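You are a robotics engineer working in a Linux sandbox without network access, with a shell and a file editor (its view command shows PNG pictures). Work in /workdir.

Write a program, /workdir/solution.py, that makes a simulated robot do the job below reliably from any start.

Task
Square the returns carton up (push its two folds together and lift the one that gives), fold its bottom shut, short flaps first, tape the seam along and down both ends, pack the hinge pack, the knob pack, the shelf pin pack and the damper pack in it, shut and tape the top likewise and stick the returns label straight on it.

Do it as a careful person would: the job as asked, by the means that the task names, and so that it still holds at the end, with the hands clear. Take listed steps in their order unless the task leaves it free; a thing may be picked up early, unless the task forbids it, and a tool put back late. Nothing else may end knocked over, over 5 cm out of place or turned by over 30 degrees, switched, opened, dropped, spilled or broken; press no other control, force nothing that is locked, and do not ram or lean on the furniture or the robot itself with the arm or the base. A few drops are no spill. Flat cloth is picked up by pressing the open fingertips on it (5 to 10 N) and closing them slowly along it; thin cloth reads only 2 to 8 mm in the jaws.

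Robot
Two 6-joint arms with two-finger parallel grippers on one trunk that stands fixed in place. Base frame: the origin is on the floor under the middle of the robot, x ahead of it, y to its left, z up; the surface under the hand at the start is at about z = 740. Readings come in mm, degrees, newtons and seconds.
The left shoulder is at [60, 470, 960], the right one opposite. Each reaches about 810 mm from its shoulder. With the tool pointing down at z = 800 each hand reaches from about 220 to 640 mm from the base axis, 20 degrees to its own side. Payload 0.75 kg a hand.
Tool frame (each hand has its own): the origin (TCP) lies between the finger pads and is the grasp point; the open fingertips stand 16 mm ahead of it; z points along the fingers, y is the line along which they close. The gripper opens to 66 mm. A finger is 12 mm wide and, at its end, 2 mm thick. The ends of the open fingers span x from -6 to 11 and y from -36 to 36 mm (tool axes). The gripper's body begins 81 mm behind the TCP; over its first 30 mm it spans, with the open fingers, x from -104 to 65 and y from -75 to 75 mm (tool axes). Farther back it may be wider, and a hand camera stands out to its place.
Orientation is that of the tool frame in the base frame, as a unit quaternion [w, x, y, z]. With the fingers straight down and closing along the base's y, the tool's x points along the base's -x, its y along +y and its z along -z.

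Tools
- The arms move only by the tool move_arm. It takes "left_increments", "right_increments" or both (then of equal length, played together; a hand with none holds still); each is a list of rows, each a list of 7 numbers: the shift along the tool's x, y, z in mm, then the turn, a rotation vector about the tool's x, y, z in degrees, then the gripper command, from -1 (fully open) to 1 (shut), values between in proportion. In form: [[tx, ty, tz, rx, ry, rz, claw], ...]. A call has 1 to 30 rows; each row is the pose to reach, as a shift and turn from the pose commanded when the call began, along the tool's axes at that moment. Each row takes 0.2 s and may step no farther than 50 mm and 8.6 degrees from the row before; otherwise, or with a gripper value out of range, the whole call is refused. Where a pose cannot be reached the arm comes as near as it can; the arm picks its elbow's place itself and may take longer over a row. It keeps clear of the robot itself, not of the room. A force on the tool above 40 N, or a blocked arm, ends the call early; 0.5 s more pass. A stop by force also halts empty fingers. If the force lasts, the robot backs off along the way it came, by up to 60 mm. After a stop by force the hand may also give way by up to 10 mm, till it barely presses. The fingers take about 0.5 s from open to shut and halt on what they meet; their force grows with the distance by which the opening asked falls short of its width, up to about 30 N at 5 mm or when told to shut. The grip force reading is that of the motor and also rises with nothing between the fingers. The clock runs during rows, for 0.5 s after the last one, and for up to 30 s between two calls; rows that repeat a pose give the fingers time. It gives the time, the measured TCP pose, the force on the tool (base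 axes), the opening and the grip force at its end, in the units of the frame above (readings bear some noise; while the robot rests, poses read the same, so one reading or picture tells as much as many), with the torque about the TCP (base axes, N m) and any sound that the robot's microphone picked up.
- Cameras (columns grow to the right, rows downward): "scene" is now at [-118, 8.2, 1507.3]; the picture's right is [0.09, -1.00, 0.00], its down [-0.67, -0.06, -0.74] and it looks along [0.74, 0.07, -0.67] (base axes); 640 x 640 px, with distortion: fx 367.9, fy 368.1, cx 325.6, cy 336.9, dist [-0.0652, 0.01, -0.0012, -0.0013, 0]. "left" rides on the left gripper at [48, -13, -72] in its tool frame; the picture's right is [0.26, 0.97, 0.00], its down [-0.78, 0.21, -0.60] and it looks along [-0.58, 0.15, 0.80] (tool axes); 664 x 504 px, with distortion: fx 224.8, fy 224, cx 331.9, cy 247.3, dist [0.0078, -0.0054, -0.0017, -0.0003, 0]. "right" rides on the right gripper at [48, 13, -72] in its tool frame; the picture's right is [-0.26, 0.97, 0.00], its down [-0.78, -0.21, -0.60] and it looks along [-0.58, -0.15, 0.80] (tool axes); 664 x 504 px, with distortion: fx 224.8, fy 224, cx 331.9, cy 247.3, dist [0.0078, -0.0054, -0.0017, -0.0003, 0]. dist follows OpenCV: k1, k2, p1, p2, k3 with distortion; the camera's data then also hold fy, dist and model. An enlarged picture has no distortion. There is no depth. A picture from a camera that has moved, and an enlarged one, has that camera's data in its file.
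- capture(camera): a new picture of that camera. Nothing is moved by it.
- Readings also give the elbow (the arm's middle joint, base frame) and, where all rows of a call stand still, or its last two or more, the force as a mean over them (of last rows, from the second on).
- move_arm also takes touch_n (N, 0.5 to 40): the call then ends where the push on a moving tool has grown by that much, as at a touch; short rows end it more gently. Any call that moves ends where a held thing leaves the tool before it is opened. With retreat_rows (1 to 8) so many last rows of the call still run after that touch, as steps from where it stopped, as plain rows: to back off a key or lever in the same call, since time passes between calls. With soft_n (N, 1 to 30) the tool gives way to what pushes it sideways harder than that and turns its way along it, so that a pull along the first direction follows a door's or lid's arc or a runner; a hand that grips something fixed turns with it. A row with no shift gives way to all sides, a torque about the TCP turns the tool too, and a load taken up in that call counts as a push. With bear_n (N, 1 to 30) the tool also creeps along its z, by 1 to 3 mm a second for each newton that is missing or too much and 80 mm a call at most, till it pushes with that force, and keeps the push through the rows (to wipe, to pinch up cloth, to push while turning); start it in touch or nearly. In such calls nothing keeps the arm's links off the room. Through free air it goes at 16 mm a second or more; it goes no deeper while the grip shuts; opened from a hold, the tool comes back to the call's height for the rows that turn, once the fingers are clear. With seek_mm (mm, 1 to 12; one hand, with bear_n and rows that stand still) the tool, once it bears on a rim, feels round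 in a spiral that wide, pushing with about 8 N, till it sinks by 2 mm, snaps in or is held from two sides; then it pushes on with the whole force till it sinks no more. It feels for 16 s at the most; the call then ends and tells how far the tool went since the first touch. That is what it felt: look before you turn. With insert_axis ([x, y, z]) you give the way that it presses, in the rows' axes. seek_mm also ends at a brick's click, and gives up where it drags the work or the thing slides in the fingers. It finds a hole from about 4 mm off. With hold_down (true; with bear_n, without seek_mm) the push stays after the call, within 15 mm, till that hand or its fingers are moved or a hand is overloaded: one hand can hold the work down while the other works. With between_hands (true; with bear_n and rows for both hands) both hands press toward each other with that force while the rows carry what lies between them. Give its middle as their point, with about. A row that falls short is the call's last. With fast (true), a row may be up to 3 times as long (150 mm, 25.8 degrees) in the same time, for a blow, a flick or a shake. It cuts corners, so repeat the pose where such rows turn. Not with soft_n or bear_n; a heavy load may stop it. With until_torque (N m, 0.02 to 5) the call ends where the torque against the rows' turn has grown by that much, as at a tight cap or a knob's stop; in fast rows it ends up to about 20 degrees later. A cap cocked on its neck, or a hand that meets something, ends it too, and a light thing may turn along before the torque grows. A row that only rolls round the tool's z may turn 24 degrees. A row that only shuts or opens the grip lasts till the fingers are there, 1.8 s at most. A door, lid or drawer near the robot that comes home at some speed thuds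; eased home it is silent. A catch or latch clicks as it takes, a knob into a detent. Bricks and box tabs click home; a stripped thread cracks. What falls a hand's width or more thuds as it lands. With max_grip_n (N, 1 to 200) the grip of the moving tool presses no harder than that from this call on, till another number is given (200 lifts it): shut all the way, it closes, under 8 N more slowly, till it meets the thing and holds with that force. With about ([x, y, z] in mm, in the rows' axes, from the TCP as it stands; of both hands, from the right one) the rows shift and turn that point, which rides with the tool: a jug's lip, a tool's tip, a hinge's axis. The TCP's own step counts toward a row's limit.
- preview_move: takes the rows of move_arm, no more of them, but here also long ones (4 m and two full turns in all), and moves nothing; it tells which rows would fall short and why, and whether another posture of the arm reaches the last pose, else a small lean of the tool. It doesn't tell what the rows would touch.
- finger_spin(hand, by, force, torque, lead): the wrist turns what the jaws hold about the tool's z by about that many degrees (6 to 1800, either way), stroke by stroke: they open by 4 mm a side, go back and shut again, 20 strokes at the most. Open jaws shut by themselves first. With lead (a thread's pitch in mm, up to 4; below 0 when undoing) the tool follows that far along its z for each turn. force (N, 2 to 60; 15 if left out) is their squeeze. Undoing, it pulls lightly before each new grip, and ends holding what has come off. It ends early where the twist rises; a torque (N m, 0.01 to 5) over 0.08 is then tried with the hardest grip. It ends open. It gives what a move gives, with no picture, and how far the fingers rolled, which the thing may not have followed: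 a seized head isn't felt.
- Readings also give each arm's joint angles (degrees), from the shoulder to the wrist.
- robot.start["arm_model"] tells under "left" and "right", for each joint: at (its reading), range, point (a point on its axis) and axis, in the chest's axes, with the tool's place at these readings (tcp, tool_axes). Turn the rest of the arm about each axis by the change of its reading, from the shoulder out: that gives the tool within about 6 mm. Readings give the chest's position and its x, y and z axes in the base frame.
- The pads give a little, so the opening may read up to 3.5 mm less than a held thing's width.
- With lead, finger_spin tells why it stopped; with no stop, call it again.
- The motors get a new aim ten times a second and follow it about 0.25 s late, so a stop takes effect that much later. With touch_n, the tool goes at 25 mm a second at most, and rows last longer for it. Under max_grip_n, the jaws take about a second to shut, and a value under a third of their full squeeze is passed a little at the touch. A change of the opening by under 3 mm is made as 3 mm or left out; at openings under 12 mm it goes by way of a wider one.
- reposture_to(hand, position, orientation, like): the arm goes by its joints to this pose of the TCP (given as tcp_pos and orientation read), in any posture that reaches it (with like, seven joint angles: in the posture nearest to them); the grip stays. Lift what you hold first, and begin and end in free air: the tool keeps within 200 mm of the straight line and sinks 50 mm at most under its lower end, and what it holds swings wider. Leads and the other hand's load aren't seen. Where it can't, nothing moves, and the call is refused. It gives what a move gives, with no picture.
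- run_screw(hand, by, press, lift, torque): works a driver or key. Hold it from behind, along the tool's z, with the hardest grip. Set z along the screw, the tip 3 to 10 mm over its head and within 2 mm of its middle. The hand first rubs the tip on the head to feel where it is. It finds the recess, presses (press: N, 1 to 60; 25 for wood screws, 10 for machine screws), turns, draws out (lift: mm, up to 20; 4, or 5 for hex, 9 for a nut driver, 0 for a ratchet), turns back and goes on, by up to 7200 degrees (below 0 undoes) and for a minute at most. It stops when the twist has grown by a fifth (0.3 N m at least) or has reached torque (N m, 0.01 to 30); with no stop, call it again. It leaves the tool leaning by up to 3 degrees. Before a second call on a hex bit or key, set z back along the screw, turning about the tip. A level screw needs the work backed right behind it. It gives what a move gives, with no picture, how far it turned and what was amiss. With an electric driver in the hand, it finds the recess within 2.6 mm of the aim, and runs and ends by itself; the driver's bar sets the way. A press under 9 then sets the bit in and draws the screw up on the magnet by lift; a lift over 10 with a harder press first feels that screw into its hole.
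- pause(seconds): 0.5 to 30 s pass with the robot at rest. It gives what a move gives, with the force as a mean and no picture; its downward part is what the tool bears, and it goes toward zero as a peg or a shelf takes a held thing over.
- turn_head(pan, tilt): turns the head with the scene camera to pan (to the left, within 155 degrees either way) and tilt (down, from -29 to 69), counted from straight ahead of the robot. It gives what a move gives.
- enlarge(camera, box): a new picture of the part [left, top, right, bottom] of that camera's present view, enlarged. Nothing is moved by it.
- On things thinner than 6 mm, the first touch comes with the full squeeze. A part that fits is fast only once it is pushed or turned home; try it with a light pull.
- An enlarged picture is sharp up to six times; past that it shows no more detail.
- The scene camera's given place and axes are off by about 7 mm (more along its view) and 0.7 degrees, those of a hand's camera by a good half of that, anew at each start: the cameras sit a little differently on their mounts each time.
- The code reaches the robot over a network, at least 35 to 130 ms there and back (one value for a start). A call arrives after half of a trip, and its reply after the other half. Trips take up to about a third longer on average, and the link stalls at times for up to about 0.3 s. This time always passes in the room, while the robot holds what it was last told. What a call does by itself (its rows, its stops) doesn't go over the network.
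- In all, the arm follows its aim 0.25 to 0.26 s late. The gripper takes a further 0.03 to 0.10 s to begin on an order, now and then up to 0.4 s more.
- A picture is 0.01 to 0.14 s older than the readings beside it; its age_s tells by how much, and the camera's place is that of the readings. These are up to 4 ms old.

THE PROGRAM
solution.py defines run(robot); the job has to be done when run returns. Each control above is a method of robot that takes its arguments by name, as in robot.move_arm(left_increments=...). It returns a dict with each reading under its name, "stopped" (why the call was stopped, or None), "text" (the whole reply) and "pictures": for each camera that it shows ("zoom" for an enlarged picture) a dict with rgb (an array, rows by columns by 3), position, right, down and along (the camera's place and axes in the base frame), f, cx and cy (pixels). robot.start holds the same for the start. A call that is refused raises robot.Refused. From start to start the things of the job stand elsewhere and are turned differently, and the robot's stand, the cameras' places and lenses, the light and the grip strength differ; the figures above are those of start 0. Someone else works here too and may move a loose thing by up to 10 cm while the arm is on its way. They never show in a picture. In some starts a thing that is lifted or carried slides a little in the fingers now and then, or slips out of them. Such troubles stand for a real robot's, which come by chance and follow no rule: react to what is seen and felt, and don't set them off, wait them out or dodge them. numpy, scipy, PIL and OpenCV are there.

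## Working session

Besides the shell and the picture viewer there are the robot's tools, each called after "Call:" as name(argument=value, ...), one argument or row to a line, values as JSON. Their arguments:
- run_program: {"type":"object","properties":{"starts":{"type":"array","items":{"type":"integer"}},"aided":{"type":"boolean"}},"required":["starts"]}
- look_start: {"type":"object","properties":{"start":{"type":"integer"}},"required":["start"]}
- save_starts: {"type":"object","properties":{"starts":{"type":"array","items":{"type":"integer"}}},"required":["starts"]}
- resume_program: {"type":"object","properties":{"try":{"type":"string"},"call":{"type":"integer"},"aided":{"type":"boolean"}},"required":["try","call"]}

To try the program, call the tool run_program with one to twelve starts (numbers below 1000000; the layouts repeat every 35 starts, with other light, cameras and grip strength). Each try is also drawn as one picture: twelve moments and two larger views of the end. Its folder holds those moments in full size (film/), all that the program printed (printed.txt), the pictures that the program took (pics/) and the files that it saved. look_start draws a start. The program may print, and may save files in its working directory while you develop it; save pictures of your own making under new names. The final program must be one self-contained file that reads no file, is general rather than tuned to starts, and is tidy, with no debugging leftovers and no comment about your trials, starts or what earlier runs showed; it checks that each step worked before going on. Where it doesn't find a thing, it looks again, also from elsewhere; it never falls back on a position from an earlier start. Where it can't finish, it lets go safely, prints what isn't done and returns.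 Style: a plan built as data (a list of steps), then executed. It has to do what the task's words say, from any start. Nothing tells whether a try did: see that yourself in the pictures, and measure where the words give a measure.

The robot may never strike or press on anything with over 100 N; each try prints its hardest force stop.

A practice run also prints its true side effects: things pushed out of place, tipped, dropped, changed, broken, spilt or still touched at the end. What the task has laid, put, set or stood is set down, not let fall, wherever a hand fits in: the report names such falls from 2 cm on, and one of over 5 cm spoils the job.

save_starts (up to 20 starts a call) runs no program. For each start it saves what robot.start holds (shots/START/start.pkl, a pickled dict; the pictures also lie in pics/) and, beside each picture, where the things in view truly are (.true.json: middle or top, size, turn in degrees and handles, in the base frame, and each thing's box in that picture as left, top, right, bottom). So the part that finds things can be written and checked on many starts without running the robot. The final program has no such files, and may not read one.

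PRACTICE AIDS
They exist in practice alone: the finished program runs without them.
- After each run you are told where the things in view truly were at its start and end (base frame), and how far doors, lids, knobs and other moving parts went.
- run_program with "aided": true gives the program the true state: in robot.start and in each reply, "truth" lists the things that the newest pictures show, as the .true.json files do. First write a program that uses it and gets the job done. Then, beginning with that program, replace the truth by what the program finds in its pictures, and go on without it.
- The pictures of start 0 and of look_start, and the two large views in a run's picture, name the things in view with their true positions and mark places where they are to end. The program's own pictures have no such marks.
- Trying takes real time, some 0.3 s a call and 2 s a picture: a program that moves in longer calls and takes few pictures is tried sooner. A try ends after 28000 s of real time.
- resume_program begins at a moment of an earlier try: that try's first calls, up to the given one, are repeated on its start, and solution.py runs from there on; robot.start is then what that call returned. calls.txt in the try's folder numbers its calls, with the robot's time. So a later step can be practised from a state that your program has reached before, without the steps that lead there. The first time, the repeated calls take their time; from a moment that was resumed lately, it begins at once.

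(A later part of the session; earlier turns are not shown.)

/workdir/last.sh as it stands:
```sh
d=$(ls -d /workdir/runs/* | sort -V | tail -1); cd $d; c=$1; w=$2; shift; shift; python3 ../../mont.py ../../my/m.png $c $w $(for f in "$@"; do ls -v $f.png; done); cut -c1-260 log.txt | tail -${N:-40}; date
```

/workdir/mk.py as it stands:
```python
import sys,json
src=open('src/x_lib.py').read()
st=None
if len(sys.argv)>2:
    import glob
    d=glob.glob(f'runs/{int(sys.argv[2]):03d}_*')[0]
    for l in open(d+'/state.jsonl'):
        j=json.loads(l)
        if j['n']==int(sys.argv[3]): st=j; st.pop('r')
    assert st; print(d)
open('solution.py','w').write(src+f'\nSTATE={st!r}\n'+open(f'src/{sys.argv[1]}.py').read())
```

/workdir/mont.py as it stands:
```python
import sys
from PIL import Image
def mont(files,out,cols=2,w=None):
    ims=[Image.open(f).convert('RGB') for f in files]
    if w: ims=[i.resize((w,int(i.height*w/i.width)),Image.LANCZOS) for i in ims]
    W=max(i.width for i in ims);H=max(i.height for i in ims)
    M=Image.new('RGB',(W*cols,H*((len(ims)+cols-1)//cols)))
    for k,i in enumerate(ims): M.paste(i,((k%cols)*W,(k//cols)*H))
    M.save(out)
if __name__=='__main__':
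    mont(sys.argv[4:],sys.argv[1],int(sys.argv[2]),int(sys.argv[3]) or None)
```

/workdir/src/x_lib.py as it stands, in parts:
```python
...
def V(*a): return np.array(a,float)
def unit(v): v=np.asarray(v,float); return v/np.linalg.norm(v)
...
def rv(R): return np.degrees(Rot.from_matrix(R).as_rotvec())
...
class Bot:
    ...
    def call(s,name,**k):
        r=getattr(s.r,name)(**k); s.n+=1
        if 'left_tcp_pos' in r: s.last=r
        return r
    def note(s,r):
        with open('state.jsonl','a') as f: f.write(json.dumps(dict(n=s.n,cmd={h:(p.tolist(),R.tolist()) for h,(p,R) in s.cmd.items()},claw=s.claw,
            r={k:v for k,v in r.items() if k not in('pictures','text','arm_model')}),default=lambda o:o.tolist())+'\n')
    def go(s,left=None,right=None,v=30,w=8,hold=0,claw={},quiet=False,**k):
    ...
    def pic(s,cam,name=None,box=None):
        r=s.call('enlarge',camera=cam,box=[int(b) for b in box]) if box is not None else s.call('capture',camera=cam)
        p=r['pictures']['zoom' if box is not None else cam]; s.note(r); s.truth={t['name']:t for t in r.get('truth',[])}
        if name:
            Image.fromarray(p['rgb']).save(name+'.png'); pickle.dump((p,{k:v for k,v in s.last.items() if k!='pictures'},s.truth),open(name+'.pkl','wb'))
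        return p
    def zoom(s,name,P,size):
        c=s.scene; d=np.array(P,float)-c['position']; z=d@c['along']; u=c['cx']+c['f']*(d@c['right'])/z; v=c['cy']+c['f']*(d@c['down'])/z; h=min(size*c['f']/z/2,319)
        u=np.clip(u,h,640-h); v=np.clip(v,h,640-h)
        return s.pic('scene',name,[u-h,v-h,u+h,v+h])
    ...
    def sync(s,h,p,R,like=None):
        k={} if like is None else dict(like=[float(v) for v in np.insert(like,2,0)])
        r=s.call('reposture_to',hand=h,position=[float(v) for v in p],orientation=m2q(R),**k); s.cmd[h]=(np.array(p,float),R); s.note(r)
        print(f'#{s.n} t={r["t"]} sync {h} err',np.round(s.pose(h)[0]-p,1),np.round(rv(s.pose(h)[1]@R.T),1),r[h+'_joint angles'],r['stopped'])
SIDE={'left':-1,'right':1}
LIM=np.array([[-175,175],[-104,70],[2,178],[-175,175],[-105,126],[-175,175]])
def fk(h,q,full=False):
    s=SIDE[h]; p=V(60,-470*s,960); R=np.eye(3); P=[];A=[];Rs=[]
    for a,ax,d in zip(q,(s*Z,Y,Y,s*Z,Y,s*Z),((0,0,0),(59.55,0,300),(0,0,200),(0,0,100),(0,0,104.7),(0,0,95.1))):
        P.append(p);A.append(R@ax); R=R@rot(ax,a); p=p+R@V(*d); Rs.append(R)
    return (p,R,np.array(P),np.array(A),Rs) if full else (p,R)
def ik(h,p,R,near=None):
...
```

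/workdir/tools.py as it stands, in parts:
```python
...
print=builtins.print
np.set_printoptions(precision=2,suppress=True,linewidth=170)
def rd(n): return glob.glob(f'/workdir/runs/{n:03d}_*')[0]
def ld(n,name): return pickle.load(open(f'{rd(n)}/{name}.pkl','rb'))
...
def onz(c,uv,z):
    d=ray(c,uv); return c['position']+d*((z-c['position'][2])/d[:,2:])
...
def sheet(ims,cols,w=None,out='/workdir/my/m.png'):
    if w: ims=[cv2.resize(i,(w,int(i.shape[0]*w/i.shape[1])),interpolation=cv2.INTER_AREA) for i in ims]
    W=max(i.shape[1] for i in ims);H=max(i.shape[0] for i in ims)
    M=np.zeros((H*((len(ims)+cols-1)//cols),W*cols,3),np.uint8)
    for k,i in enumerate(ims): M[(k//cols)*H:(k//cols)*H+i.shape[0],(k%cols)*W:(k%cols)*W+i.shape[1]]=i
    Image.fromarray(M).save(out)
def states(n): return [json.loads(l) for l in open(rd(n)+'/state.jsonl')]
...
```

Call:
run_program(
  starts=[0],
  aided=true,
)

```text
start 0: the program ran to its end; ended at 51 s after 24 calls; force stops 0; side effects: none; picture: runs/006_start0/film.png
truly, at the start (base frame, mm): returns carton middle [450.0, -65.0, 742.0], turned -90.0 degrees; hinge pack middle [348.0, 120.0, 759.0], turned -171.0 degrees; returns carton inside top [405.0, -65.0, 828.0], turned -90.0 degrees; knob pack middle [331.0, 227.0, 758.0], turned 142.0 degrees; shelf pin pack middle [495.0, 147.0, 755.0], turned -100.0 degrees; damper pack middle [528.0, 309.0, 756.0], turned 36.0 degrees; returns label middle [595.0, 180.0, 815.0], turned -90.0 degrees; returns carton front bottom flap middle [356.0, -65.0, 742.0], turned to 0.0 degrees (shut 90.0, open 0.0); returns carton left bottom flap middle [360.0, -30.0, 749.0], turned to 0.0 degrees (shut 90.0, open 0.0); returns carton back bottom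 flap middle [356.0, -235.0, 752.0], turned to 0.0 degrees (shut 90.0, open 0.0); label feeder middle [621.0, 180.0, 777.0], turned -90.0 degrees; returns carton left wall middle [450.0, -30.0, 749.0], turned to 2.0 degrees (shut 90.0, open 0.0); returns carton back wall middle [450.0, -235.0, 752.0], turned to 178.0 degrees (shut 90.0, open 0.0); returns carton left top flap middle [540.0, -30.0, 749.0], turned to 0.0 degrees (shut 90.0, open 0.0); returns carton front top flap middle [544.0, -65.0, 742.0], turned to 0.0 degrees (shut 90.0, open 0.0); returns carton back top flap middle [544.0, -235.0, 752.0], turned to 0.0 degrees (shut 90.0, open 0.0)
truly, at the end (base frame, mm): returns carton middle [450.0, -65.0, 742.0], turned -90.0 degrees; hinge pack middle [348.0, 120.0, 759.0], turned -171.0 degrees; returns carton inside top [405.0, -65.0, 828.0], turned -90.0 degrees; knob pack middle [331.0, 227.0, 758.0], turned 142.0 degrees; shelf pin pack middle [495.0, 147.0, 755.0], turned -100.0 degrees; damper pack middle [528.0, 309.0, 756.0], turned 36.0 degrees; returns label middle [595.0, 180.0, 815.0], turned -90.0 degrees; returns carton left wall middle [450.0, -30.0, 749.0], turned to 2.0 degrees (shut 90.0, open 0.0); returns carton left bottom flap middle [360.0, -30.0, 749.0], turned to 0.0 degrees (shut 90.0, open 0.0); returns carton left top flap middle [540.0, -30.0, 749.0], turned to 0.0 degrees (shut 90.0, open 0.0); returns carton front bottom flap middle [356.0, -65.0, 742.0], turned to 0.0 degrees (shut 90.0, open 0.0); returns carton front top flap middle [544.0, -65.0, 742.0], turned to 0.0 degrees (shut 90.0, open 0.0); returns carton right wall middle [450.0, -270.0, 745.0], turned to 2.0 degrees (shut 90.0, open 0.0); label feeder middle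 [621.0, 180.0, 777.0], turned -90.0 degrees; returns carton back wall middle [450.0, -235.0, 752.0], turned to 178.0 degrees (shut 90.0, open 0.0); returns carton right bottom flap middle [360.0, -270.0, 745.0], turned to -0.0 degrees (shut 90.0, open 0.0)
truly, parts that move: returns carton front bottom flap turns from 90 (shut) to 0 (open) degrees: 0 at the start, 0 to 0 on the way, 0 at the end; returns carton left bottom flap turns from 90 (shut) to 0 (open) degrees: 0 at the start, 0 to 0 on the way, 0 at the end; returns carton back bottom flap turns from 90 (shut) to 0 (open) degrees: 0 at the start, 0 to 0 on the way, 0 at the end; returns carton left wall turns from 90 (shut) to 0 (open) degrees: 2 at the start, 2 to 2 on the way, 2 at the end; returns carton back wall turns from 90 (shut) to 0 (open) degrees: 178 at the start, 178 to 178 on the way, 178 at the end; returns carton left top flap turns from 90 (shut) to 0 (open) degrees: 0 at the start, 0 to 0 on the way, 0 at the end; returns carton front top flap turns from 90 (shut) to 0 (open) degrees: 0 at the start, 0 to 0 on the way, 0 at the end; returns carton back top flap turns from 90 (shut) to 0 (open) degrees: 0 at the start, 0 to 0 on the way, 0 at the end
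```

```bash
cd /workdir; bash last.sh 3 450 's*[0-9]'
```

```text
#1 t=2.9 sync left err [-0.5  1.  -2.5] [0.2 0.2 0.3] [36.9, 20.2, 0.0, 84.0, -0.2, 76.1, -142.8] None
#2 t=4.3 sync right err [-1.   0.  -9.6] [-0.8  1.3 -0.1] [26.7, 8.8, 0.0, 102.2, -0.1, 70.6, 26.7] None
#3 t=6.4 l at [447.1  84.4 808.2] err [-2.9  3.2 -4.9] [ 1.4  1.  -0.2] F [-3.0, 3.7, 1.7] w 0.0; r at [ 445.2 -358.1  831.6] err [-4.8  1.2 -3.8] [-0.4  0.9 -0. ] F [-4.0, 0.7, 2.3] w 66.0;
#4 t=7.2 l at [447.2  84.4 806.3] err [-2.8  3.2 52.2] [ 1.4  1.  -0.2] F [-4.3, 2.7, 2.3] w 0.0; r at [ 444.6 -357.6  822.4] err [-5.4  1.7 46. ] [-0.2  1.   0.3] F [-3.8, -0.6, 2.7] w 66.0; left hand out of reach, approached as far as the arm can: row 1 (row
#5 t=9.2 l at [447.   67.7 802.2] err [-3.   2.5 51.1] [ 1.2  0.9 -0.3] F [-5.6, 3.8, 2.6] w 0.0; r at [ 446.4 -317.4  822.3] err [-3.6 -0.1 45.9] [-0.2  0.7  0.3] F [-1.3, -0.7, 1.2] w 66.0;
#6 t=10.9 l at [441.8  57.  801.2] err [-3.2  2.8 50.1] [ 1.3  0.9 -0.3] F [-4.8, 3.6, 2.4] w 0.0; r at [ 443.3 -298.4  848.3] err [-1.7 -1.1 37.9] [-0.3  1.4 -0.2] F [5.0, 1.8, -3.6] w 66.0;
   T; lw=2.0; bw=178.0; returns carton [450.0, -65.0, 742.0] yaw -90.0 tilt 0
#7 t=12.7 l at [437.4  47.5 800.8] err [-2.6  3.3 49.7] [ 1.3  0.9 -0.3] F [-4.9, 3.4, 0.8] w 0.0; r at [ 436.6 -269.4  861.4] err [-3.4 -2.1 36. ] [-0.4  1.6  0.3] F [5.4, -0.1, -3.0] w 66.0;
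   T; lw=2.0; bw=178.0; returns carton [450.0, -65.0, 742.0] yaw -90.0 tilt 0
#9 t=14.1 l at [440.4  47.4 801.7] err [-4.6 -8.7 45.4] [ 7.3  1.  -0. ] F [3.6, -1.9, -0.1] w 0.0; r at [ 437.1 -261.7  865.8] err [-7.9 -6.3 28.1] [-0.6  2.2 -0.2] F [0.0, -0.2, -4.1] w 66.0; left hand out of reach, approached as far as the arm can: row 2 (r
   T; lw=2.0; bw=178.0; returns carton [450.0, -65.0, 742.0] yaw -90.0 tilt 0
#11 t=16.0 l at [440.4  46.3 802.9] err [ -4.6 -10.8  43.9] [11.7  1.4  0.4] F [0.4, -0.7, -1.1] w 0.0; r at [ 436.8 -230.3  889.5] err [ -8.2 -23.5  11.7] [-0.7  2.4 -0. ] F [0.9, 0.2, -3.8] w 66.0; left hand out of reach, approached as far as the arm can: ro
   T; lw=2.0; bw=178.0; returns carton [450.0, -65.0, 742.0] yaw -90.0 tilt 0
#13 t=17.8 l at [440.6  45.2 804.3] err [ -4.4 -12.6  43.2] [15.4  1.8  0.5] F [-3.7, 1.9, 0.2] w 0.0; r at [ 439.  -201.8  902.1] err [ -6.  -40.8  12.1] [-0.7  2.1  0. ] F [-0.5, -0.5, -2.5] w 66.0; left hand out of reach, approached as far as the arm can: r
   T; lw=2.0; bw=178.0; returns carton [450.0, -65.0, 742.0] yaw -90.0 tilt 0
#15 t=19.8 l at [442.4  42.3 809.1] err [ -2.6 -16.1  45.9] [18.6  2.2  0.7] F [-3.2, 2.9, 1.6] w 0.0; r at [ 439.7 -163.4  903.9] err [ -5.3 -57.   20.7] [-0.8  0.9  0.2] F [-5.5, -2.7, 1.0] w 66.0; left hand out of reach, approached as far as the arm can: ro
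   T; lw=2.0; bw=178.0; returns carton [450.0, -65.0, 742.0] yaw -90.0 tilt 0
#17 t=22.1 r at [ 442.  -196.6  913.8] err [ -3.  -53.1  14.4] [-0.7  1.6 -0.2] F [6.0, 2.5, -2.5] w 66.0;
   T; lw=2.0; bw=178.0; returns carton [450.0, -65.0, 742.0] yaw -90.0 tilt 0
#18 t=23.7 r at [ 442.3 -225.   918.8] err [ -2.7 -52.   16.8] [-0.6  1.6 -0.2] F [5.7, 2.3, -2.3] w 66.0;
   T; lw=2.0; bw=178.0; returns carton [450.0, -65.0, 742.0] yaw -90.0 tilt 0
#19 t=25.2 r at [ 443.3 -251.7  917. ] err [ -1.7 -51.8  15. ] [-0.4  1.7 -0.2] F [6.6, 1.9, -1.7] w 66.0;
   T; lw=2.0; bw=178.0; returns carton [450.0, -65.0, 742.0] yaw -90.0 tilt 0
#20 t=26.8 r at [ 442.  -277.5  912.5] err [ -3.  -51.6  15.6] [-0.4  1.4 -0.2] F [6.7, 1.1, -3.3] w 66.0;
   T; lw=2.0; bw=178.0; returns carton [450.0, -65.0, 742.0] yaw -90.0 tilt 0
#21 t=28.4 r at [ 443.7 -300.5  909. ] err [ -1.3 -50.3  22. ] [-0.3  0.8 -0.2] F [3.0, 1.1, 0.0] w 66.0;
   T; lw=2.0; bw=178.0; returns carton [450.0, -65.0, 742.0] yaw -90.0 tilt 0
#23 t=29.9 r at [ 438.6 -362.2  960.3] err [ -6.4 -52.   13.3] [ 0.   2.1 -0.1] F [1.0, -0.7, -3.3] w 66.0;
   T; lw=2.0; bw=178.0; returns carton [450.0, -65.0, 742.0] yaw -90.0 tilt 0
   T; lw=2.0; bw=178.0; returns carton [450.0, -65.0, 742.0] yaw -90.0 tilt 0
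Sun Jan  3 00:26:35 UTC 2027
```

View /workdir/my/m.png

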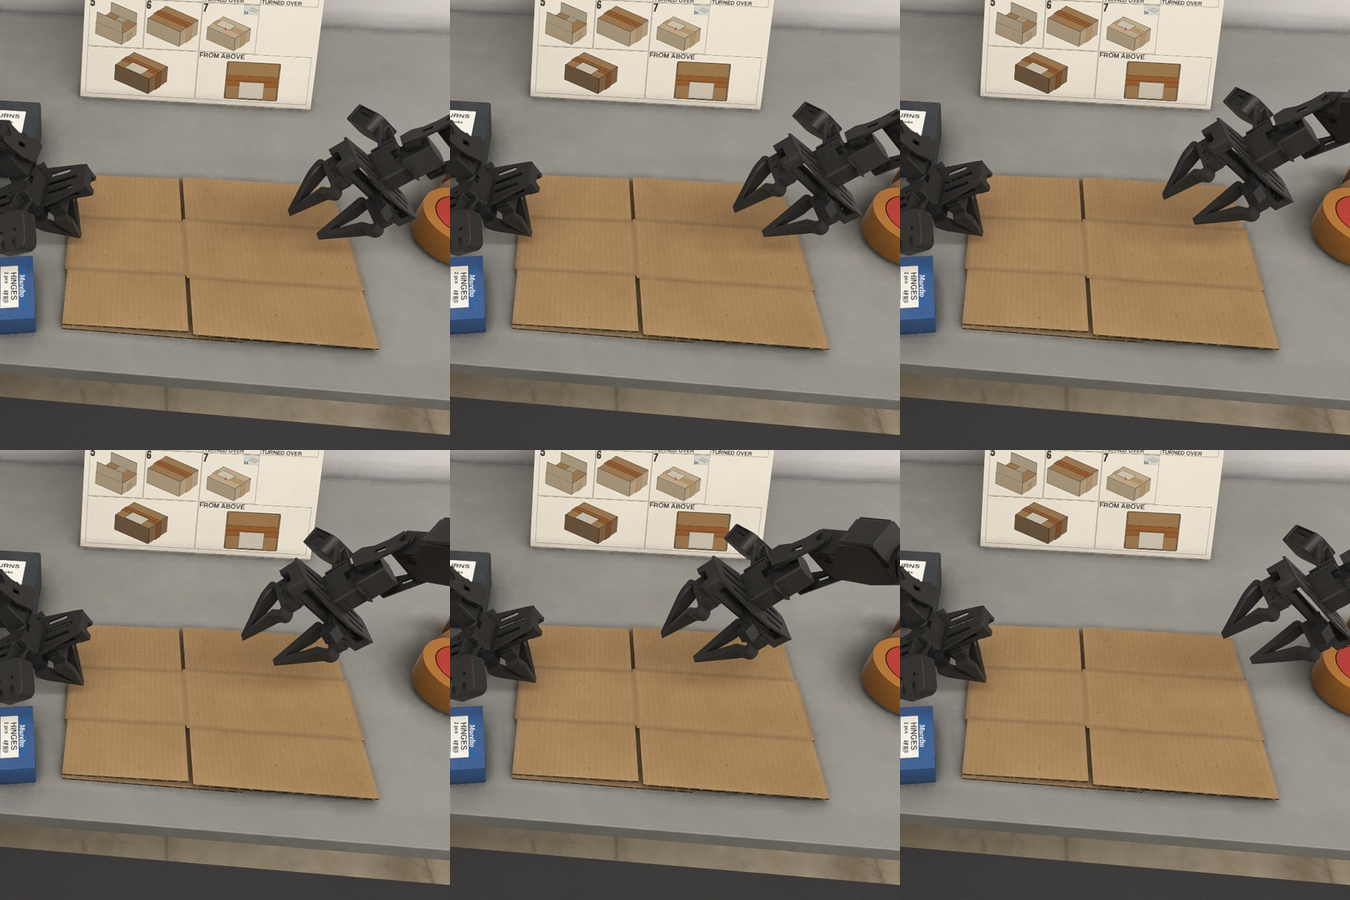

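```bash
cd /workdir; grep -o 'left hand out.*' runs/006_start0/log.txt; python3 -c "
from tools import *
for s in states(6)[2:5]: print({k:v for k,v in s['r'].items() if k!='truth' and 'right' not in k})
"
```

```text
left hand out of reach, approached as far as the arm can: row 1 (row 1: joint 6 at its end (1 is at the shoulder); short by 9.0 mm and 0.0 degrees)
left hand out of reach, approached as far as the arm can: row 2 (row 2: joint 6 at its end (1 is at the shoulder); short by 5.0 mm and 3.0 degrees)
left hand out of reach, approached as far as the arm can: row 5 (row 5: joint 6 at its end (1 is at the shoulder); short by 4.0 mm and 3.0 degrees)
left hand out of reach, approached as far as the arm can: row 4 (row 4: joint 6 at its end (1 is at the shoulder); short by 3.0 mm and 2.0 degrees)
left hand out of reach, approached as far as the arm can: row 5 (row 5: joint 6 at its end (1 is at the shoulder); short by 3.0 mm and 2.0 degrees)
{'stopped': None, 't': 6.4, 'left_tcp_pos': [447.1, 84.4, 808.2], 'left_orientation': [0.289, 0.957, 0.001, -0.009], 'left_ft_force': [-3.0, 3.7, 1.7], 'left_ft_torque': [0.04, 0.1, -0.1], 'left_gripper_width': 0.0, 'left_grip_force': 23.5, 'left_joint angles': [35.2, 39.5, 0.0, 87.2, 43.5, 42.0, -174.9], 'left_elbow': [254.0, 333.8, 1154.0], "left joints allow a turn about the tool's z of": [0.0, -350.0], 'chest position': [0.2, -0.1, 960.2], 'chest axes': [[1.0, 0.0, 0.0], [0.0, 1.0, 0.0], [0.0, 0.0, 1.0]], 'head pan, tilt': [5.3, 42.4]}
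{'stopped': None, 't': 7.2, 'left_tcp_pos': [447.2, 84.4, 806.3], 'left_orientation': [0.289, 0.957, 0.001, -0.009], 'left_ft_force': [-4.3, 2.7, 2.3], 'left_ft_torque': [0.03, 0.1, -0.08], 'left_gripper_width': 0.0, 'left_grip_force': 23.4, 'left_joint angles': [35.2, 39.7, 0.0, 87.1, 43.8, 41.9, -175.3], 'left_elbow': [254.0, 332.9, 1152.8], 'left hand out of reach, approached as far as the arm can': 'row 1 (row 1: joint 6 at its end (1 is at the shoulder); short by 9.0 mm and 0.0 degrees)', "left joints allow a turn about the tool's z of": [0.0, -350.0], 'chest position': [0.2, -0.1, 960.2], 'chest axes': [[1.0, 0.0, 0.0], [0.0, 1.0, 0.0], [0.0, 0.0, 1.0]], 'head pan, tilt': [5.3, 42.4]}
{'stopped': None, 't': 9.2, 'left_tcp_pos': [447.0, 67.7, 802.2], 'left_orientation': [0.291, 0.957, 0.0, -0.008], 'left_ft_force': [-5.6, 3.8, 2.6], 'left_ft_torque': [-0.04, 0.13, -0.03], 'left_gripper_width': 0.0, 'left_grip_force': 23.9, 'left_joint angles': [36.8, 41.7, 0.0, 84.3, 43.1, 41.6, -173.2], 'left_elbow': [255.0, 324.1, 1145.0], "left joints allow a turn about the tool's z of": [0.0, -340.0], 'chest position': [0.2, -0.1, 960.2], 'chest axes': [[1.0, 0.0, 0.0], [0.0, 1.0, 0.0], [0.0, 0.0, 1.0]], 'head pan, tilt': [5.3, 42.4]}
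```

```bash
cd /workdir; cat >> src/x_lib.py <<'E'
def inlim(q,m=4): return q is not None and np.all(q>LIM[:,0]+m) and np.all(q<LIM[:,1]-m)
def jline(h,q0,q1,v=45,w=8):
    n=1
    while True:
        P=[fk(h,q) for q in np.linspace(q0,q1,n+1)]
        if all(np.linalg.norm(a[0]-b[0])<v and np.linalg.norm(rv(a[1].T@b[1]))<w for a,b in zip(P,P[1:])): return P[1:]
        n+=1
def qnow(b,h): return np.delete(b.last[h+'_joint angles'],2)
def qcmd(b,h): return ik(h,*b.cmd[h],qnow(b,h))
E
cat > src/e3.py <<'E'
def poses(h,n,rng):
    s=SIDE[h]; out=[]; q0=V(0,-10,90,0,90,0); look=unit(V(-.58,-.15*s,.8)-.45*V(-.78,-.21*s,-.6))
    while len(out)<n:
        p=V(rng.uniform(280,560),rng.uniform(-480,60) if s>0 else rng.uniform(-100,300),rng.uniform(920,1150))
        R=Rot.random(random_state=rng).as_matrix()
        if R[2,2]>0.1 or np.dot(R@look,unit(V(450,-150,750)-p-R@V(48,13*s,-72)))<.97: continue
        q=ik(h,p,R)
        if not inlim(q,8) or q[4]<20 or q[2]<30 or abs(q[3])>120 or np.abs(q-q0).max()>110: continue
        P=jline(h,q0,q)
        if min(a[0][2] for a in P)<900 or max(a[0][0] for a in P)>590 or min(a[0][0] for a in P)<250: continue
        out.append(q); q0=q
    return out
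def run(robot):
    b=Bot(robot); b.scene=robot.start['pictures']['scene']; rng=np.random.default_rng(1); home=V(0,-10,90,0,90,0)
    for h in SIDE: b.sync(h,*fk(h,home),like=home)
    b.zoom('scene',(450,-150,750),900)
    for h in SIDE:
        for i,q in enumerate(Q[h]):
            b.go(**{h:jline(h,qcmd(b,h),q)},v=49,w=8.5,hold=i%3)
            if i%4==0: b.note(b.call('pause',seconds=1))
            if i%2==1:
                for k in range(2): b.go(**{h:jline(h,qcmd(b,h),np.array(q)+rng.normal(0,1.0,6),3,1)})
            b.pic(h,f'{h}{i}')
        b.sync(h,*fk(h,home),like=home)
E
python3 - <<'E'
import sys; sys.path.insert(0,'src')
from x_lib import *
exec(open('src/e3.py').read())
rng=np.random.default_rng(0)
Q={h:[q.round(1).tolist() for q in poses(h,22,rng)] for h in SIDE}
open('src/e3.py','a').write(f'Q={Q}\n')
E
python3 mk.py e3
```

```text
(no output)
```

Call:
run_program(
  starts=[0,35,70],
  aided=true,
)

```text
start 0: the program ran to its end; ended at 240 s after 149 calls; force stops 0; side effects: none; picture: runs/007_start0/film.png
truly, at the start (base frame, mm): returns carton middle [450.0, -65.0, 742.0], turned -90.0 degrees; hinge pack middle [348.0, 120.0, 759.0], turned -171.0 degrees; returns carton inside top [405.0, -65.0, 828.0], turned -90.0 degrees; knob pack middle [331.0, 227.0, 758.0], turned 142.0 degrees; shelf pin pack middle [495.0, 147.0, 755.0], turned -100.0 degrees; damper pack middle [528.0, 309.0, 756.0], turned 36.0 degrees; returns label middle [595.0, 180.0, 815.0], turned -90.0 degrees; returns carton front bottom flap middle [356.0, -65.0, 742.0], turned to 0.0 degrees (shut 90.0, open 0.0); returns carton left bottom flap middle [360.0, -30.0, 749.0], turned to 0.0 degrees (shut 90.0, open 0.0); returns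 carton back bottom flap middle [356.0, -235.0, 752.0], turned to 0.0 degrees (shut 90.0, open 0.0); label feeder middle [621.0, 180.0, 777.0], turned -90.0 degrees; returns carton left wall middle [450.0, -30.0, 749.0], turned to 2.0 degrees (shut 90.0, open 0.0); returns carton back wall middle [450.0, -235.0, 752.0], turned to 178.0 degrees (shut 90.0, open 0.0); returns carton left top flap middle [540.0, -30.0, 749.0], turned to 0.0 degrees (shut 90.0, open 0.0); returns carton front top flap middle [544.0, -65.0, 742.0], turned to 0.0 degrees (shut 90.0, open 0.0); returns carton back top flap middle [544.0, -235.0, 752.0], turned to 0.0 degrees (shut 90.0, open 0.0)
truly, at the end (base frame, mm): returns carton middle [450.0, -65.0, 742.0], turned -90.0 degrees; hinge pack middle [348.0, 120.0, 759.0], turned -171.0 degrees; returns carton inside top [405.0, -65.0, 828.0], turned -90.0 degrees; knob pack middle [331.0, 227.0, 758.0], turned 142.0 degrees; shelf pin pack middle [495.0, 147.0, 755.0], turned -100.0 degrees; damper pack middle [528.0, 309.0, 756.0], turned 36.0 degrees; returns label middle [595.0, 180.0, 815.0], turned -90.0 degrees; red tape gun middle [474.0, -526.0, 769.0], turned 10.0 degrees; returns carton right bottom flap middle [360.0, -270.0, 745.0], turned to -0.0 degrees (shut 90.0, open 0.0); returns carton right wall middle [450.0, -270.0, 745.0], turned to 2.0 degrees (shut 90.0, open 0.0); returns carton back bottom flap middle [356.0, -235.0, 752.0], turned to 0.0 degrees (shut 90.0, open 0.0); returns carton back wall middle [450.0, -235.0, 752.0], turned to 178.0 degrees (shut 90.0, open 0.0); returns carton right top flap middle [540.0, -270.0, 745.0], turned to -0.0 degrees (shut 90.0, open 0.0)
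truly, parts that move: returns carton front bottom flap turns from 90 (shut) to 0 (open) degrees: 0 at the start, 0 to 0 on the way, 0 at the end; returns carton left bottom flap turns from 90 (shut) to 0 (open) degrees: 0 at the start, 0 to 0 on the way, 0 at the end; returns carton back bottom flap turns from 90 (shut) to 0 (open) degrees: 0 at the start, 0 to 0 on the way, 0 at the end; returns carton left wall turns from 90 (shut) to 0 (open) degrees: 2 at the start, 2 to 2 on the way, 2 at the end; returns carton back wall turns from 90 (shut) to 0 (open) degrees: 178 at the start, 178 to 178 on the way, 178 at the end; returns carton left top flap turns from 90 (shut) to 0 (open) degrees: 0 at the start, 0 to 0 on the way, 0 at the end; returns carton front top flap turns from 90 (shut) to 0 (open) degrees: 0 at the start, 0 to 0 on the way, 0 at the end; returns carton back top flap turns from 90 (shut) to 0 (open) degrees: 0 at the start, 0 to 0 on the way, 0 at the end

start 35: the program ran to its end; ended at 246 s after 149 calls; force stops 0; side effects: none; picture: runs/007_start35/film.png
truly, at the start (base frame, mm): returns carton middle [450.0, -65.0, 742.0], turned -90.0 degrees; hinge pack middle [348.0, 120.0, 759.0], turned -171.0 degrees; returns carton inside top [405.0, -65.0, 828.0], turned -90.0 degrees; knob pack middle [331.0, 227.0, 758.0], turned 142.0 degrees; shelf pin pack middle [495.0, 147.0, 755.0], turned -100.0 degrees; damper pack middle [528.0, 309.0, 756.0], turned 36.0 degrees; returns label middle [595.0, 180.0, 815.0], turned -90.0 degrees; label feeder middle [621.0, 180.0, 777.0], turned -90.0 degrees; returns carton left bottom flap middle [360.0, -30.0, 749.0], turned to 0.0 degrees (shut 90.0, open 0.0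); returns carton front bottom flap middle [356.0, -65.0, 742.0], turned to 0.0 degrees (shut 90.0, open 0.0); returns carton back bottom flap middle [356.0, -235.0, 752.0], turned to 0.0 degrees (shut 90.0, open 0.0); returns carton left wall middle [450.0, -30.0, 749.0], turned to 2.0 degrees (shut 90.0, open 0.0); returns carton back wall middle [450.0, -235.0, 752.0], turned to 178.0 degrees (shut 90.0, open 0.0); returns carton left top flap middle [540.0, -30.0, 749.0], turned to 0.0 degrees (shut 90.0, open 0.0); returns carton front top flap middle [544.0, -65.0, 742.0], turned to 0.0 degrees (shut 90.0, open 0.0); returns carton back top flap middle [544.0, -235.0, 752.0], turned to 0.0 degrees (shut 90.0, open 0.0)
truly, at the end (base frame, mm): returns carton middle [450.0, -65.0, 742.0], turned -90.0 degrees; hinge pack middle [348.0, 120.0, 759.0], turned -171.0 degrees; returns carton inside top [405.0, -65.0, 828.0], turned -90.0 degrees; knob pack middle [331.0, 227.0, 758.0], turned 142.0 degrees; shelf pin pack middle [495.0, 147.0, 755.0], turned -100.0 degrees; damper pack middle [528.0, 309.0, 756.0], turned 36.0 degrees; returns label middle [595.0, 180.0, 815.0], turned -90.0 degrees; red tape gun middle [474.0, -526.0, 769.0], turned 10.0 degrees; returns carton right bottom flap middle [360.0, -270.0, 745.0], turned to -0.0 degrees (shut 90.0, open 0.0); returns carton right wall middle [450.0, -270.0, 745.0], turned to 2.0 degrees (shut 90.0, open 0.0); returns carton back bottom flap middle [356.0, -235.0, 752.0], turned to 0.0 degrees (shut 90.0, open 0.0); returns carton back wall middle [450.0, -235.0, 752.0], turned to 178.0 degrees (shut 90.0, open 0.0)
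truly, parts that move: returns carton left bottom flap turns from 90 (shut) to 0 (open) degrees: 0 at the start, 0 to 0 on the way, 0 at the end; returns carton front bottom flap turns from 90 (shut) to 0 (open) degrees: 0 at the start, 0 to 0 on the way, 0 at the end; returns carton back bottom flap turns from 90 (shut) to 0 (open) degrees: 0 at the start, 0 to 0 on the way, 0 at the end; returns carton left wall turns from 90 (shut) to 0 (open) degrees: 2 at the start, 2 to 2 on the way, 2 at the end; returns carton back wall turns from 90 (shut) to 0 (open) degrees: 178 at the start, 178 to 178 on the way, 178 at the end; returns carton left top flap turns from 90 (shut) to 0 (open) degrees: 0 at the start, 0 to 0 on the way, 0 at the end; returns carton front top flap turns from 90 (shut) to 0 (open) degrees: 0 at the start, 0 to 0 on the way, 0 at the end; returns carton back top flap turns from 90 (shut) to 0 (open) degrees: 0 at the start, 0 to 0 on the way, 0 at the end

start 70: the program ran to its end; ended at 245 s after 149 calls; force stops 0; side effects: none; picture: runs/007_start70/film.png
truly, at the start (base frame, mm): hinge pack middle [348.0, 120.0, 759.0], turned -171.0 degrees; returns carton inside top [405.0, -65.0, 828.0], turned -90.0 degrees; knob pack middle [331.0, 227.0, 758.0], turned 142.0 degrees; shelf pin pack middle [495.0, 147.0, 755.0], turned -100.0 degrees; damper pack middle [528.0, 309.0, 756.0], turned 36.0 degrees; returns label middle [595.0, 180.0, 815.0], turned -90.0 degrees; returns carton left bottom flap middle [360.0, -30.0, 749.0], turned to 0.0 degrees (shut 90.0, open 0.0); returns carton front bottom flap middle [356.0, -65.0, 742.0], turned to 0.0 degrees (shut 90.0, open 0.0); returns carton left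 wall middle [450.0, -30.0, 749.0], turned to 2.0 degrees (shut 90.0, open 0.0); returns carton back bottom flap middle [356.0, -235.0, 752.0], turned to 0.0 degrees (shut 90.0, open 0.0); label feeder middle [621.0, 180.0, 777.0], turned -90.0 degrees; returns carton back wall middle [450.0, -235.0, 752.0], turned to 178.0 degrees (shut 90.0, open 0.0); returns carton left top flap middle [540.0, -30.0, 749.0], turned to 0.0 degrees (shut 90.0, open 0.0); returns carton front top flap middle [544.0, -65.0, 742.0], turned to 0.0 degrees (shut 90.0, open 0.0); returns carton back top flap middle [544.0, -235.0, 752.0], turned to 0.0 degrees (shut 90.0, open 0.0)
truly, at the end (base frame, mm): returns carton middle [450.0, -65.0, 742.0], turned -90.0 degrees; hinge pack middle [348.0, 120.0, 759.0], turned -171.0 degrees; returns carton inside top [405.0, -65.0, 828.0], turned -90.0 degrees; knob pack middle [331.0, 227.0, 758.0], turned 142.0 degrees; shelf pin pack middle [495.0, 147.0, 755.0], turned -100.0 degrees; damper pack middle [528.0, 309.0, 756.0], turned 36.0 degrees; returns label middle [595.0, 180.0, 815.0], turned -90.0 degrees; red tape gun middle [474.0, -526.0, 769.0], turned 10.0 degrees; returns carton right bottom flap middle [360.0, -270.0, 745.0], turned to -0.0 degrees (shut 90.0, open 0.0); returns carton right wall middle [450.0, -270.0, 745.0], turned to 2.0 degrees (shut 90.0, open 0.0); returns carton back bottom flap middle [356.0, -235.0, 752.0], turned to 0.0 degrees (shut 90.0, open 0.0); returns carton back wall middle [450.0, -235.0, 752.0], turned to 178.0 degrees (shut 90.0, open 0.0); returns carton right top flap middle [540.0, -270.0, 745.0], turned to -0.0 degrees (shut 90.0, open 0.0)
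truly, parts that move: returns carton left bottom flap turns from 90 (shut) to 0 (open) degrees: 0 at the start, 0 to 0 on the way, 0 at the end; returns carton front bottom flap turns from 90 (shut) to 0 (open) degrees: 0 at the start, 0 to 0 on the way, 0 at the end; returns carton left wall turns from 90 (shut) to 0 (open) degrees: 2 at the start, 2 to 2 on the way, 2 at the end; returns carton back bottom flap turns from 90 (shut) to 0 (open) degrees: 0 at the start, 0 to 0 on the way, 0 at the end; returns carton back wall turns from 90 (shut) to 0 (open) degrees: 178 at the start, 178 to 178 on the way, 178 at the end; returns carton left top flap turns from 90 (shut) to 0 (open) degrees: 0 at the start, 0 to 0 on the way, 0 at the end; returns carton front top flap turns from 90 (shut) to 0 (open) degrees: 0 at the start, 0 to 0 on the way, 0 at the end; returns carton back top flap turns from 90 (shut) to 0 (open) degrees: 0 at the start, 0 to 0 on the way, 0 at the end
```

```bash
cd /workdir; df -h . | tail -1; du -sh runs; grep -c reach runs/007*/log.txt; python3 - <<'E'
s=open('tools.py').read()
s=s.replace("def rd(n): return glob.glob(f'/workdir/runs/{n:03d}_*')[0]","def rd(n): return glob.glob(f'/workdir/runs/{n:03d}_*')[0] if isinstance(n,int) else f'/workdir/runs/{n[0]:03d}_start{n[1]}'")
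s+='''
def plot(sets,cols,W=320,H=240):
    ims=[]
    for title,*series in sets:
        im=np.full((H,W,3),255,np.uint8); A=np.vstack([np.c_[x,y] for x,y in series]); lo,hi=A.min(0),A.max(0); d=(hi-lo)*.05+1e-9; lo=lo-d; hi=hi+d
        f=lambda x,y:(int((x-lo[0])/(hi[0]-lo[0])*W),int(H-(y-lo[1])/(hi[1]-lo[1])*H))
        cv2.line(im,f(0,lo[1]),f(0,hi[1]),(200,200,200)); cv2.line(im,f(lo[0],0),f(hi[0],0),(200,200,200)); cv2.rectangle(im,(0,0),(W-1,H-1),(0,0,0))
        for (x,y),col in zip(series,[(255,0,0),(0,150,0),(0,0,255),(200,150,0),(0,180,180),(180,0,180)]*9):
            for a,b in zip(x,y): cv2.circle(im,f(a,b),2,col,-1)
        cv2.putText(im,f'{title} x[{lo[0]:.2f},{hi[0]:.2f}] y[{lo[1]:.2f},{hi[1]:.2f}]',(3,12),0,.4,(0,0,0)); ims.append(im)
    sheet(ims,cols)
'''
open('tools.py','w').write(s)
E
cat > a1.py <<'E'
from tools import *
sets=[[f'j{j} dq/tau'] for j in range(6)]+[[f'j{j} step/dq'] for j in range(6)]+[[f'j{j} n/dq'] for j in range(6)]
for st in (0,35,70):
  for h in SIDE:
    D=[];prev=None
    for s in states((7,st))[1:]:
      r=s['r']
      if 'right_tcp_pos' not in r: continue
      q=np.delete(r[h+'_joint angles'],2); p,R,P,A,_=fk(h,q,True)
      qc=ik(h,np.array(s['cmd'][h][0]),np.array(s['cmd'][h][1]),q)
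      tau=np.cross(A,p-P)/1000@np.array(r[h+'_ft_force'])+A@np.array(r[h+'_ft_torque'])
      if prev is not None and np.abs(qc-prev).max()>.01: D.append((q-qc,tau,qc-prev))
      prev=qc
    D=np.array(D)
    for j in range(6):
        sets[j].append((D[:,0,j],D[:,1,j])); sets[6+j].append((np.arcsinh(D[:,2,j]),D[:,0,j]));  sets[12+j].append((np.arange(len(D)),D[:,0,j]))
    print(st,h,[np.polyfit(D[:,0,j],D[:,1,j],1).round(2).tolist() for j in range(6)])
plot(sets,6,300,240)
E
python3 a1.py
```

```text
/dev/vda        252G  1.9G   80G   3% /
349M	runs
runs/007_start0/log.txt:0
runs/007_start35/log.txt:0
runs/007_start70/log.txt:0
0 left [[-0.02, 0.04], [0.34, -0.11], [1.38, -0.6], [-0.06, -0.03], [-0.25, 0.06], [0.0, 0.0]]
0 right [[0.29, 0.1], [0.16, -0.03], [2.33, -0.82], [0.1, -0.04], [0.1, 0.19], [0.01, 0.0]]
35 left [[0.29, 0.02], [0.4, 0.0], [2.22, -1.0], [-0.05, -0.02], [-0.92, 0.12], [0.04, 0.0]]
35 right [[0.37, 0.12], [0.19, 0.03], [1.74, -0.58], [0.14, -0.04], [0.45, 0.24], [0.0, 0.0]]
70 left [[-0.02, 0.02], [0.31, -0.0], [2.13, -0.82], [-0.02, -0.02], [-1.13, 0.08], [0.01, -0.0]]
70 right [[0.11, 0.22], [0.13, 0.14], [2.65, -0.89], [0.17, -0.03], [-0.31, 0.3], [-0.01, -0.01]]
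```

View /workdir/my/m.png

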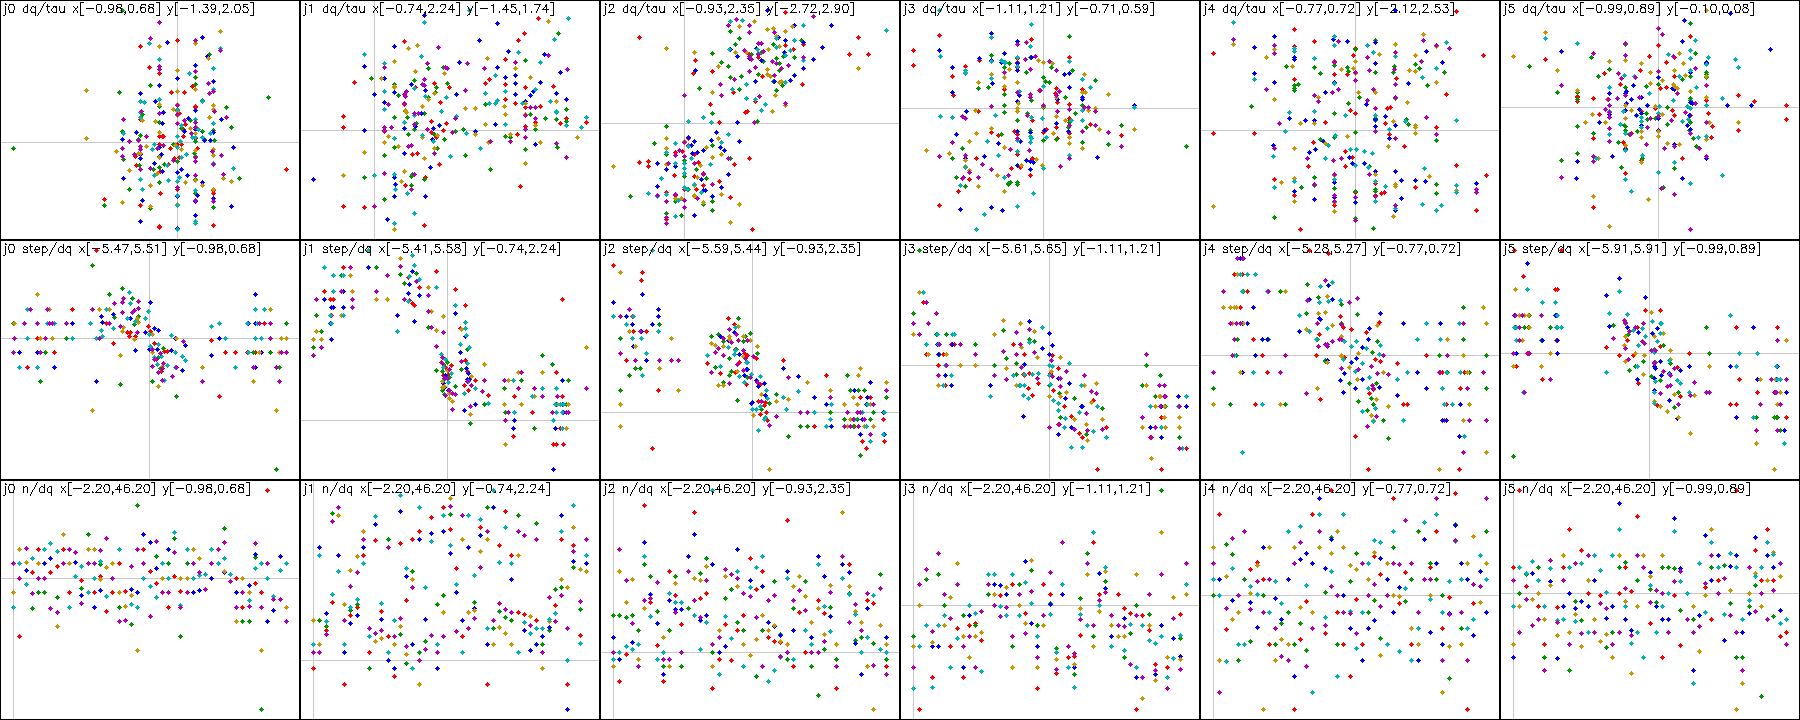

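```bash
cd /workdir; rm -rf runs/00[3-7]*/pics; cat > a2.py <<'E'
from tools import *
def wb(rgb):
    a=rgb.reshape(-1,3).astype(float)[::7]; m=a.mean(1); ok=(m>70)&(a.max(1)<250)&((a.max(1)-a.min(1))<.3*m)
    return np.median(a[ok]/m[ok,None],0)
ims=[];out=[]
H=np.zeros((180,100))
for i in range(35):
    s=pickle.load(open(f'shots/{i}/start.pkl','rb'))
    for k in ('scene','right','left'):
        c=s['pictures'][k]; g=wb(c['rgb']); out.append(g)
        hsv=cv2.cvtColor(cv2.GaussianBlur((c['rgb']/g/255).astype(np.float32),(0,0),.7),cv2.COLOR_RGB2HSV)
        yy,xx=np.mgrid[:hsv.shape[0],:hsv.shape[1]]; P=onz(c,np.c_[xx.ravel(),yy.ravel()],750).reshape(*xx.shape,3)
        ok=(hsv[...,2]>.2)&(P[...,0]>260)&(P[...,0]<640)&(np.abs(P[...,1]+150)<500)
        H+=np.histogram2d((hsv[...,0][ok]+30)%360,hsv[...,1][ok],[np.r_[np.arange(0,100),np.linspace(100,360,81)],np.linspace(0,1,101)])[0]
print(np.array(out).min(0),np.array(out).max(0))
im=cv2.applyColorMap((np.log1p(H.T)/np.log1p(H.max())*255).astype(np.uint8),cv2.COLORMAP_JET)[...,::-1]; im=cv2.resize(im,None,fx=5,fy=5,interpolation=0)
for h in list(range(-20,70,10)): cv2.putText(im,f'|{h}',((h+30)*5,495),0,.4,(255,255,255))
for h in list(range(90,330,30)): cv2.putText(im,f'|{h}',(int((100+(h-70)/3.25)*5),495),0,.4,(255,255,255))
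for s in range(1,10): cv2.putText(im,f'_.{s}',(0,s*50),0,.4,(255,255,255))
sheet([ld((7,st),n)[0]['rgb'] for st,n in((0,'left3'),(35,'left7'),(70,'left12'),(0,'right3'),(35,'right9'),(70,'right14'))],3,330,'my/t.png')
sheet([im,np.array(Image.open('my/t.png'))],2)
E
python3 a2.py
```

```text
[0.93 0.98 0.89] [1.12 1.03 1.04]
```

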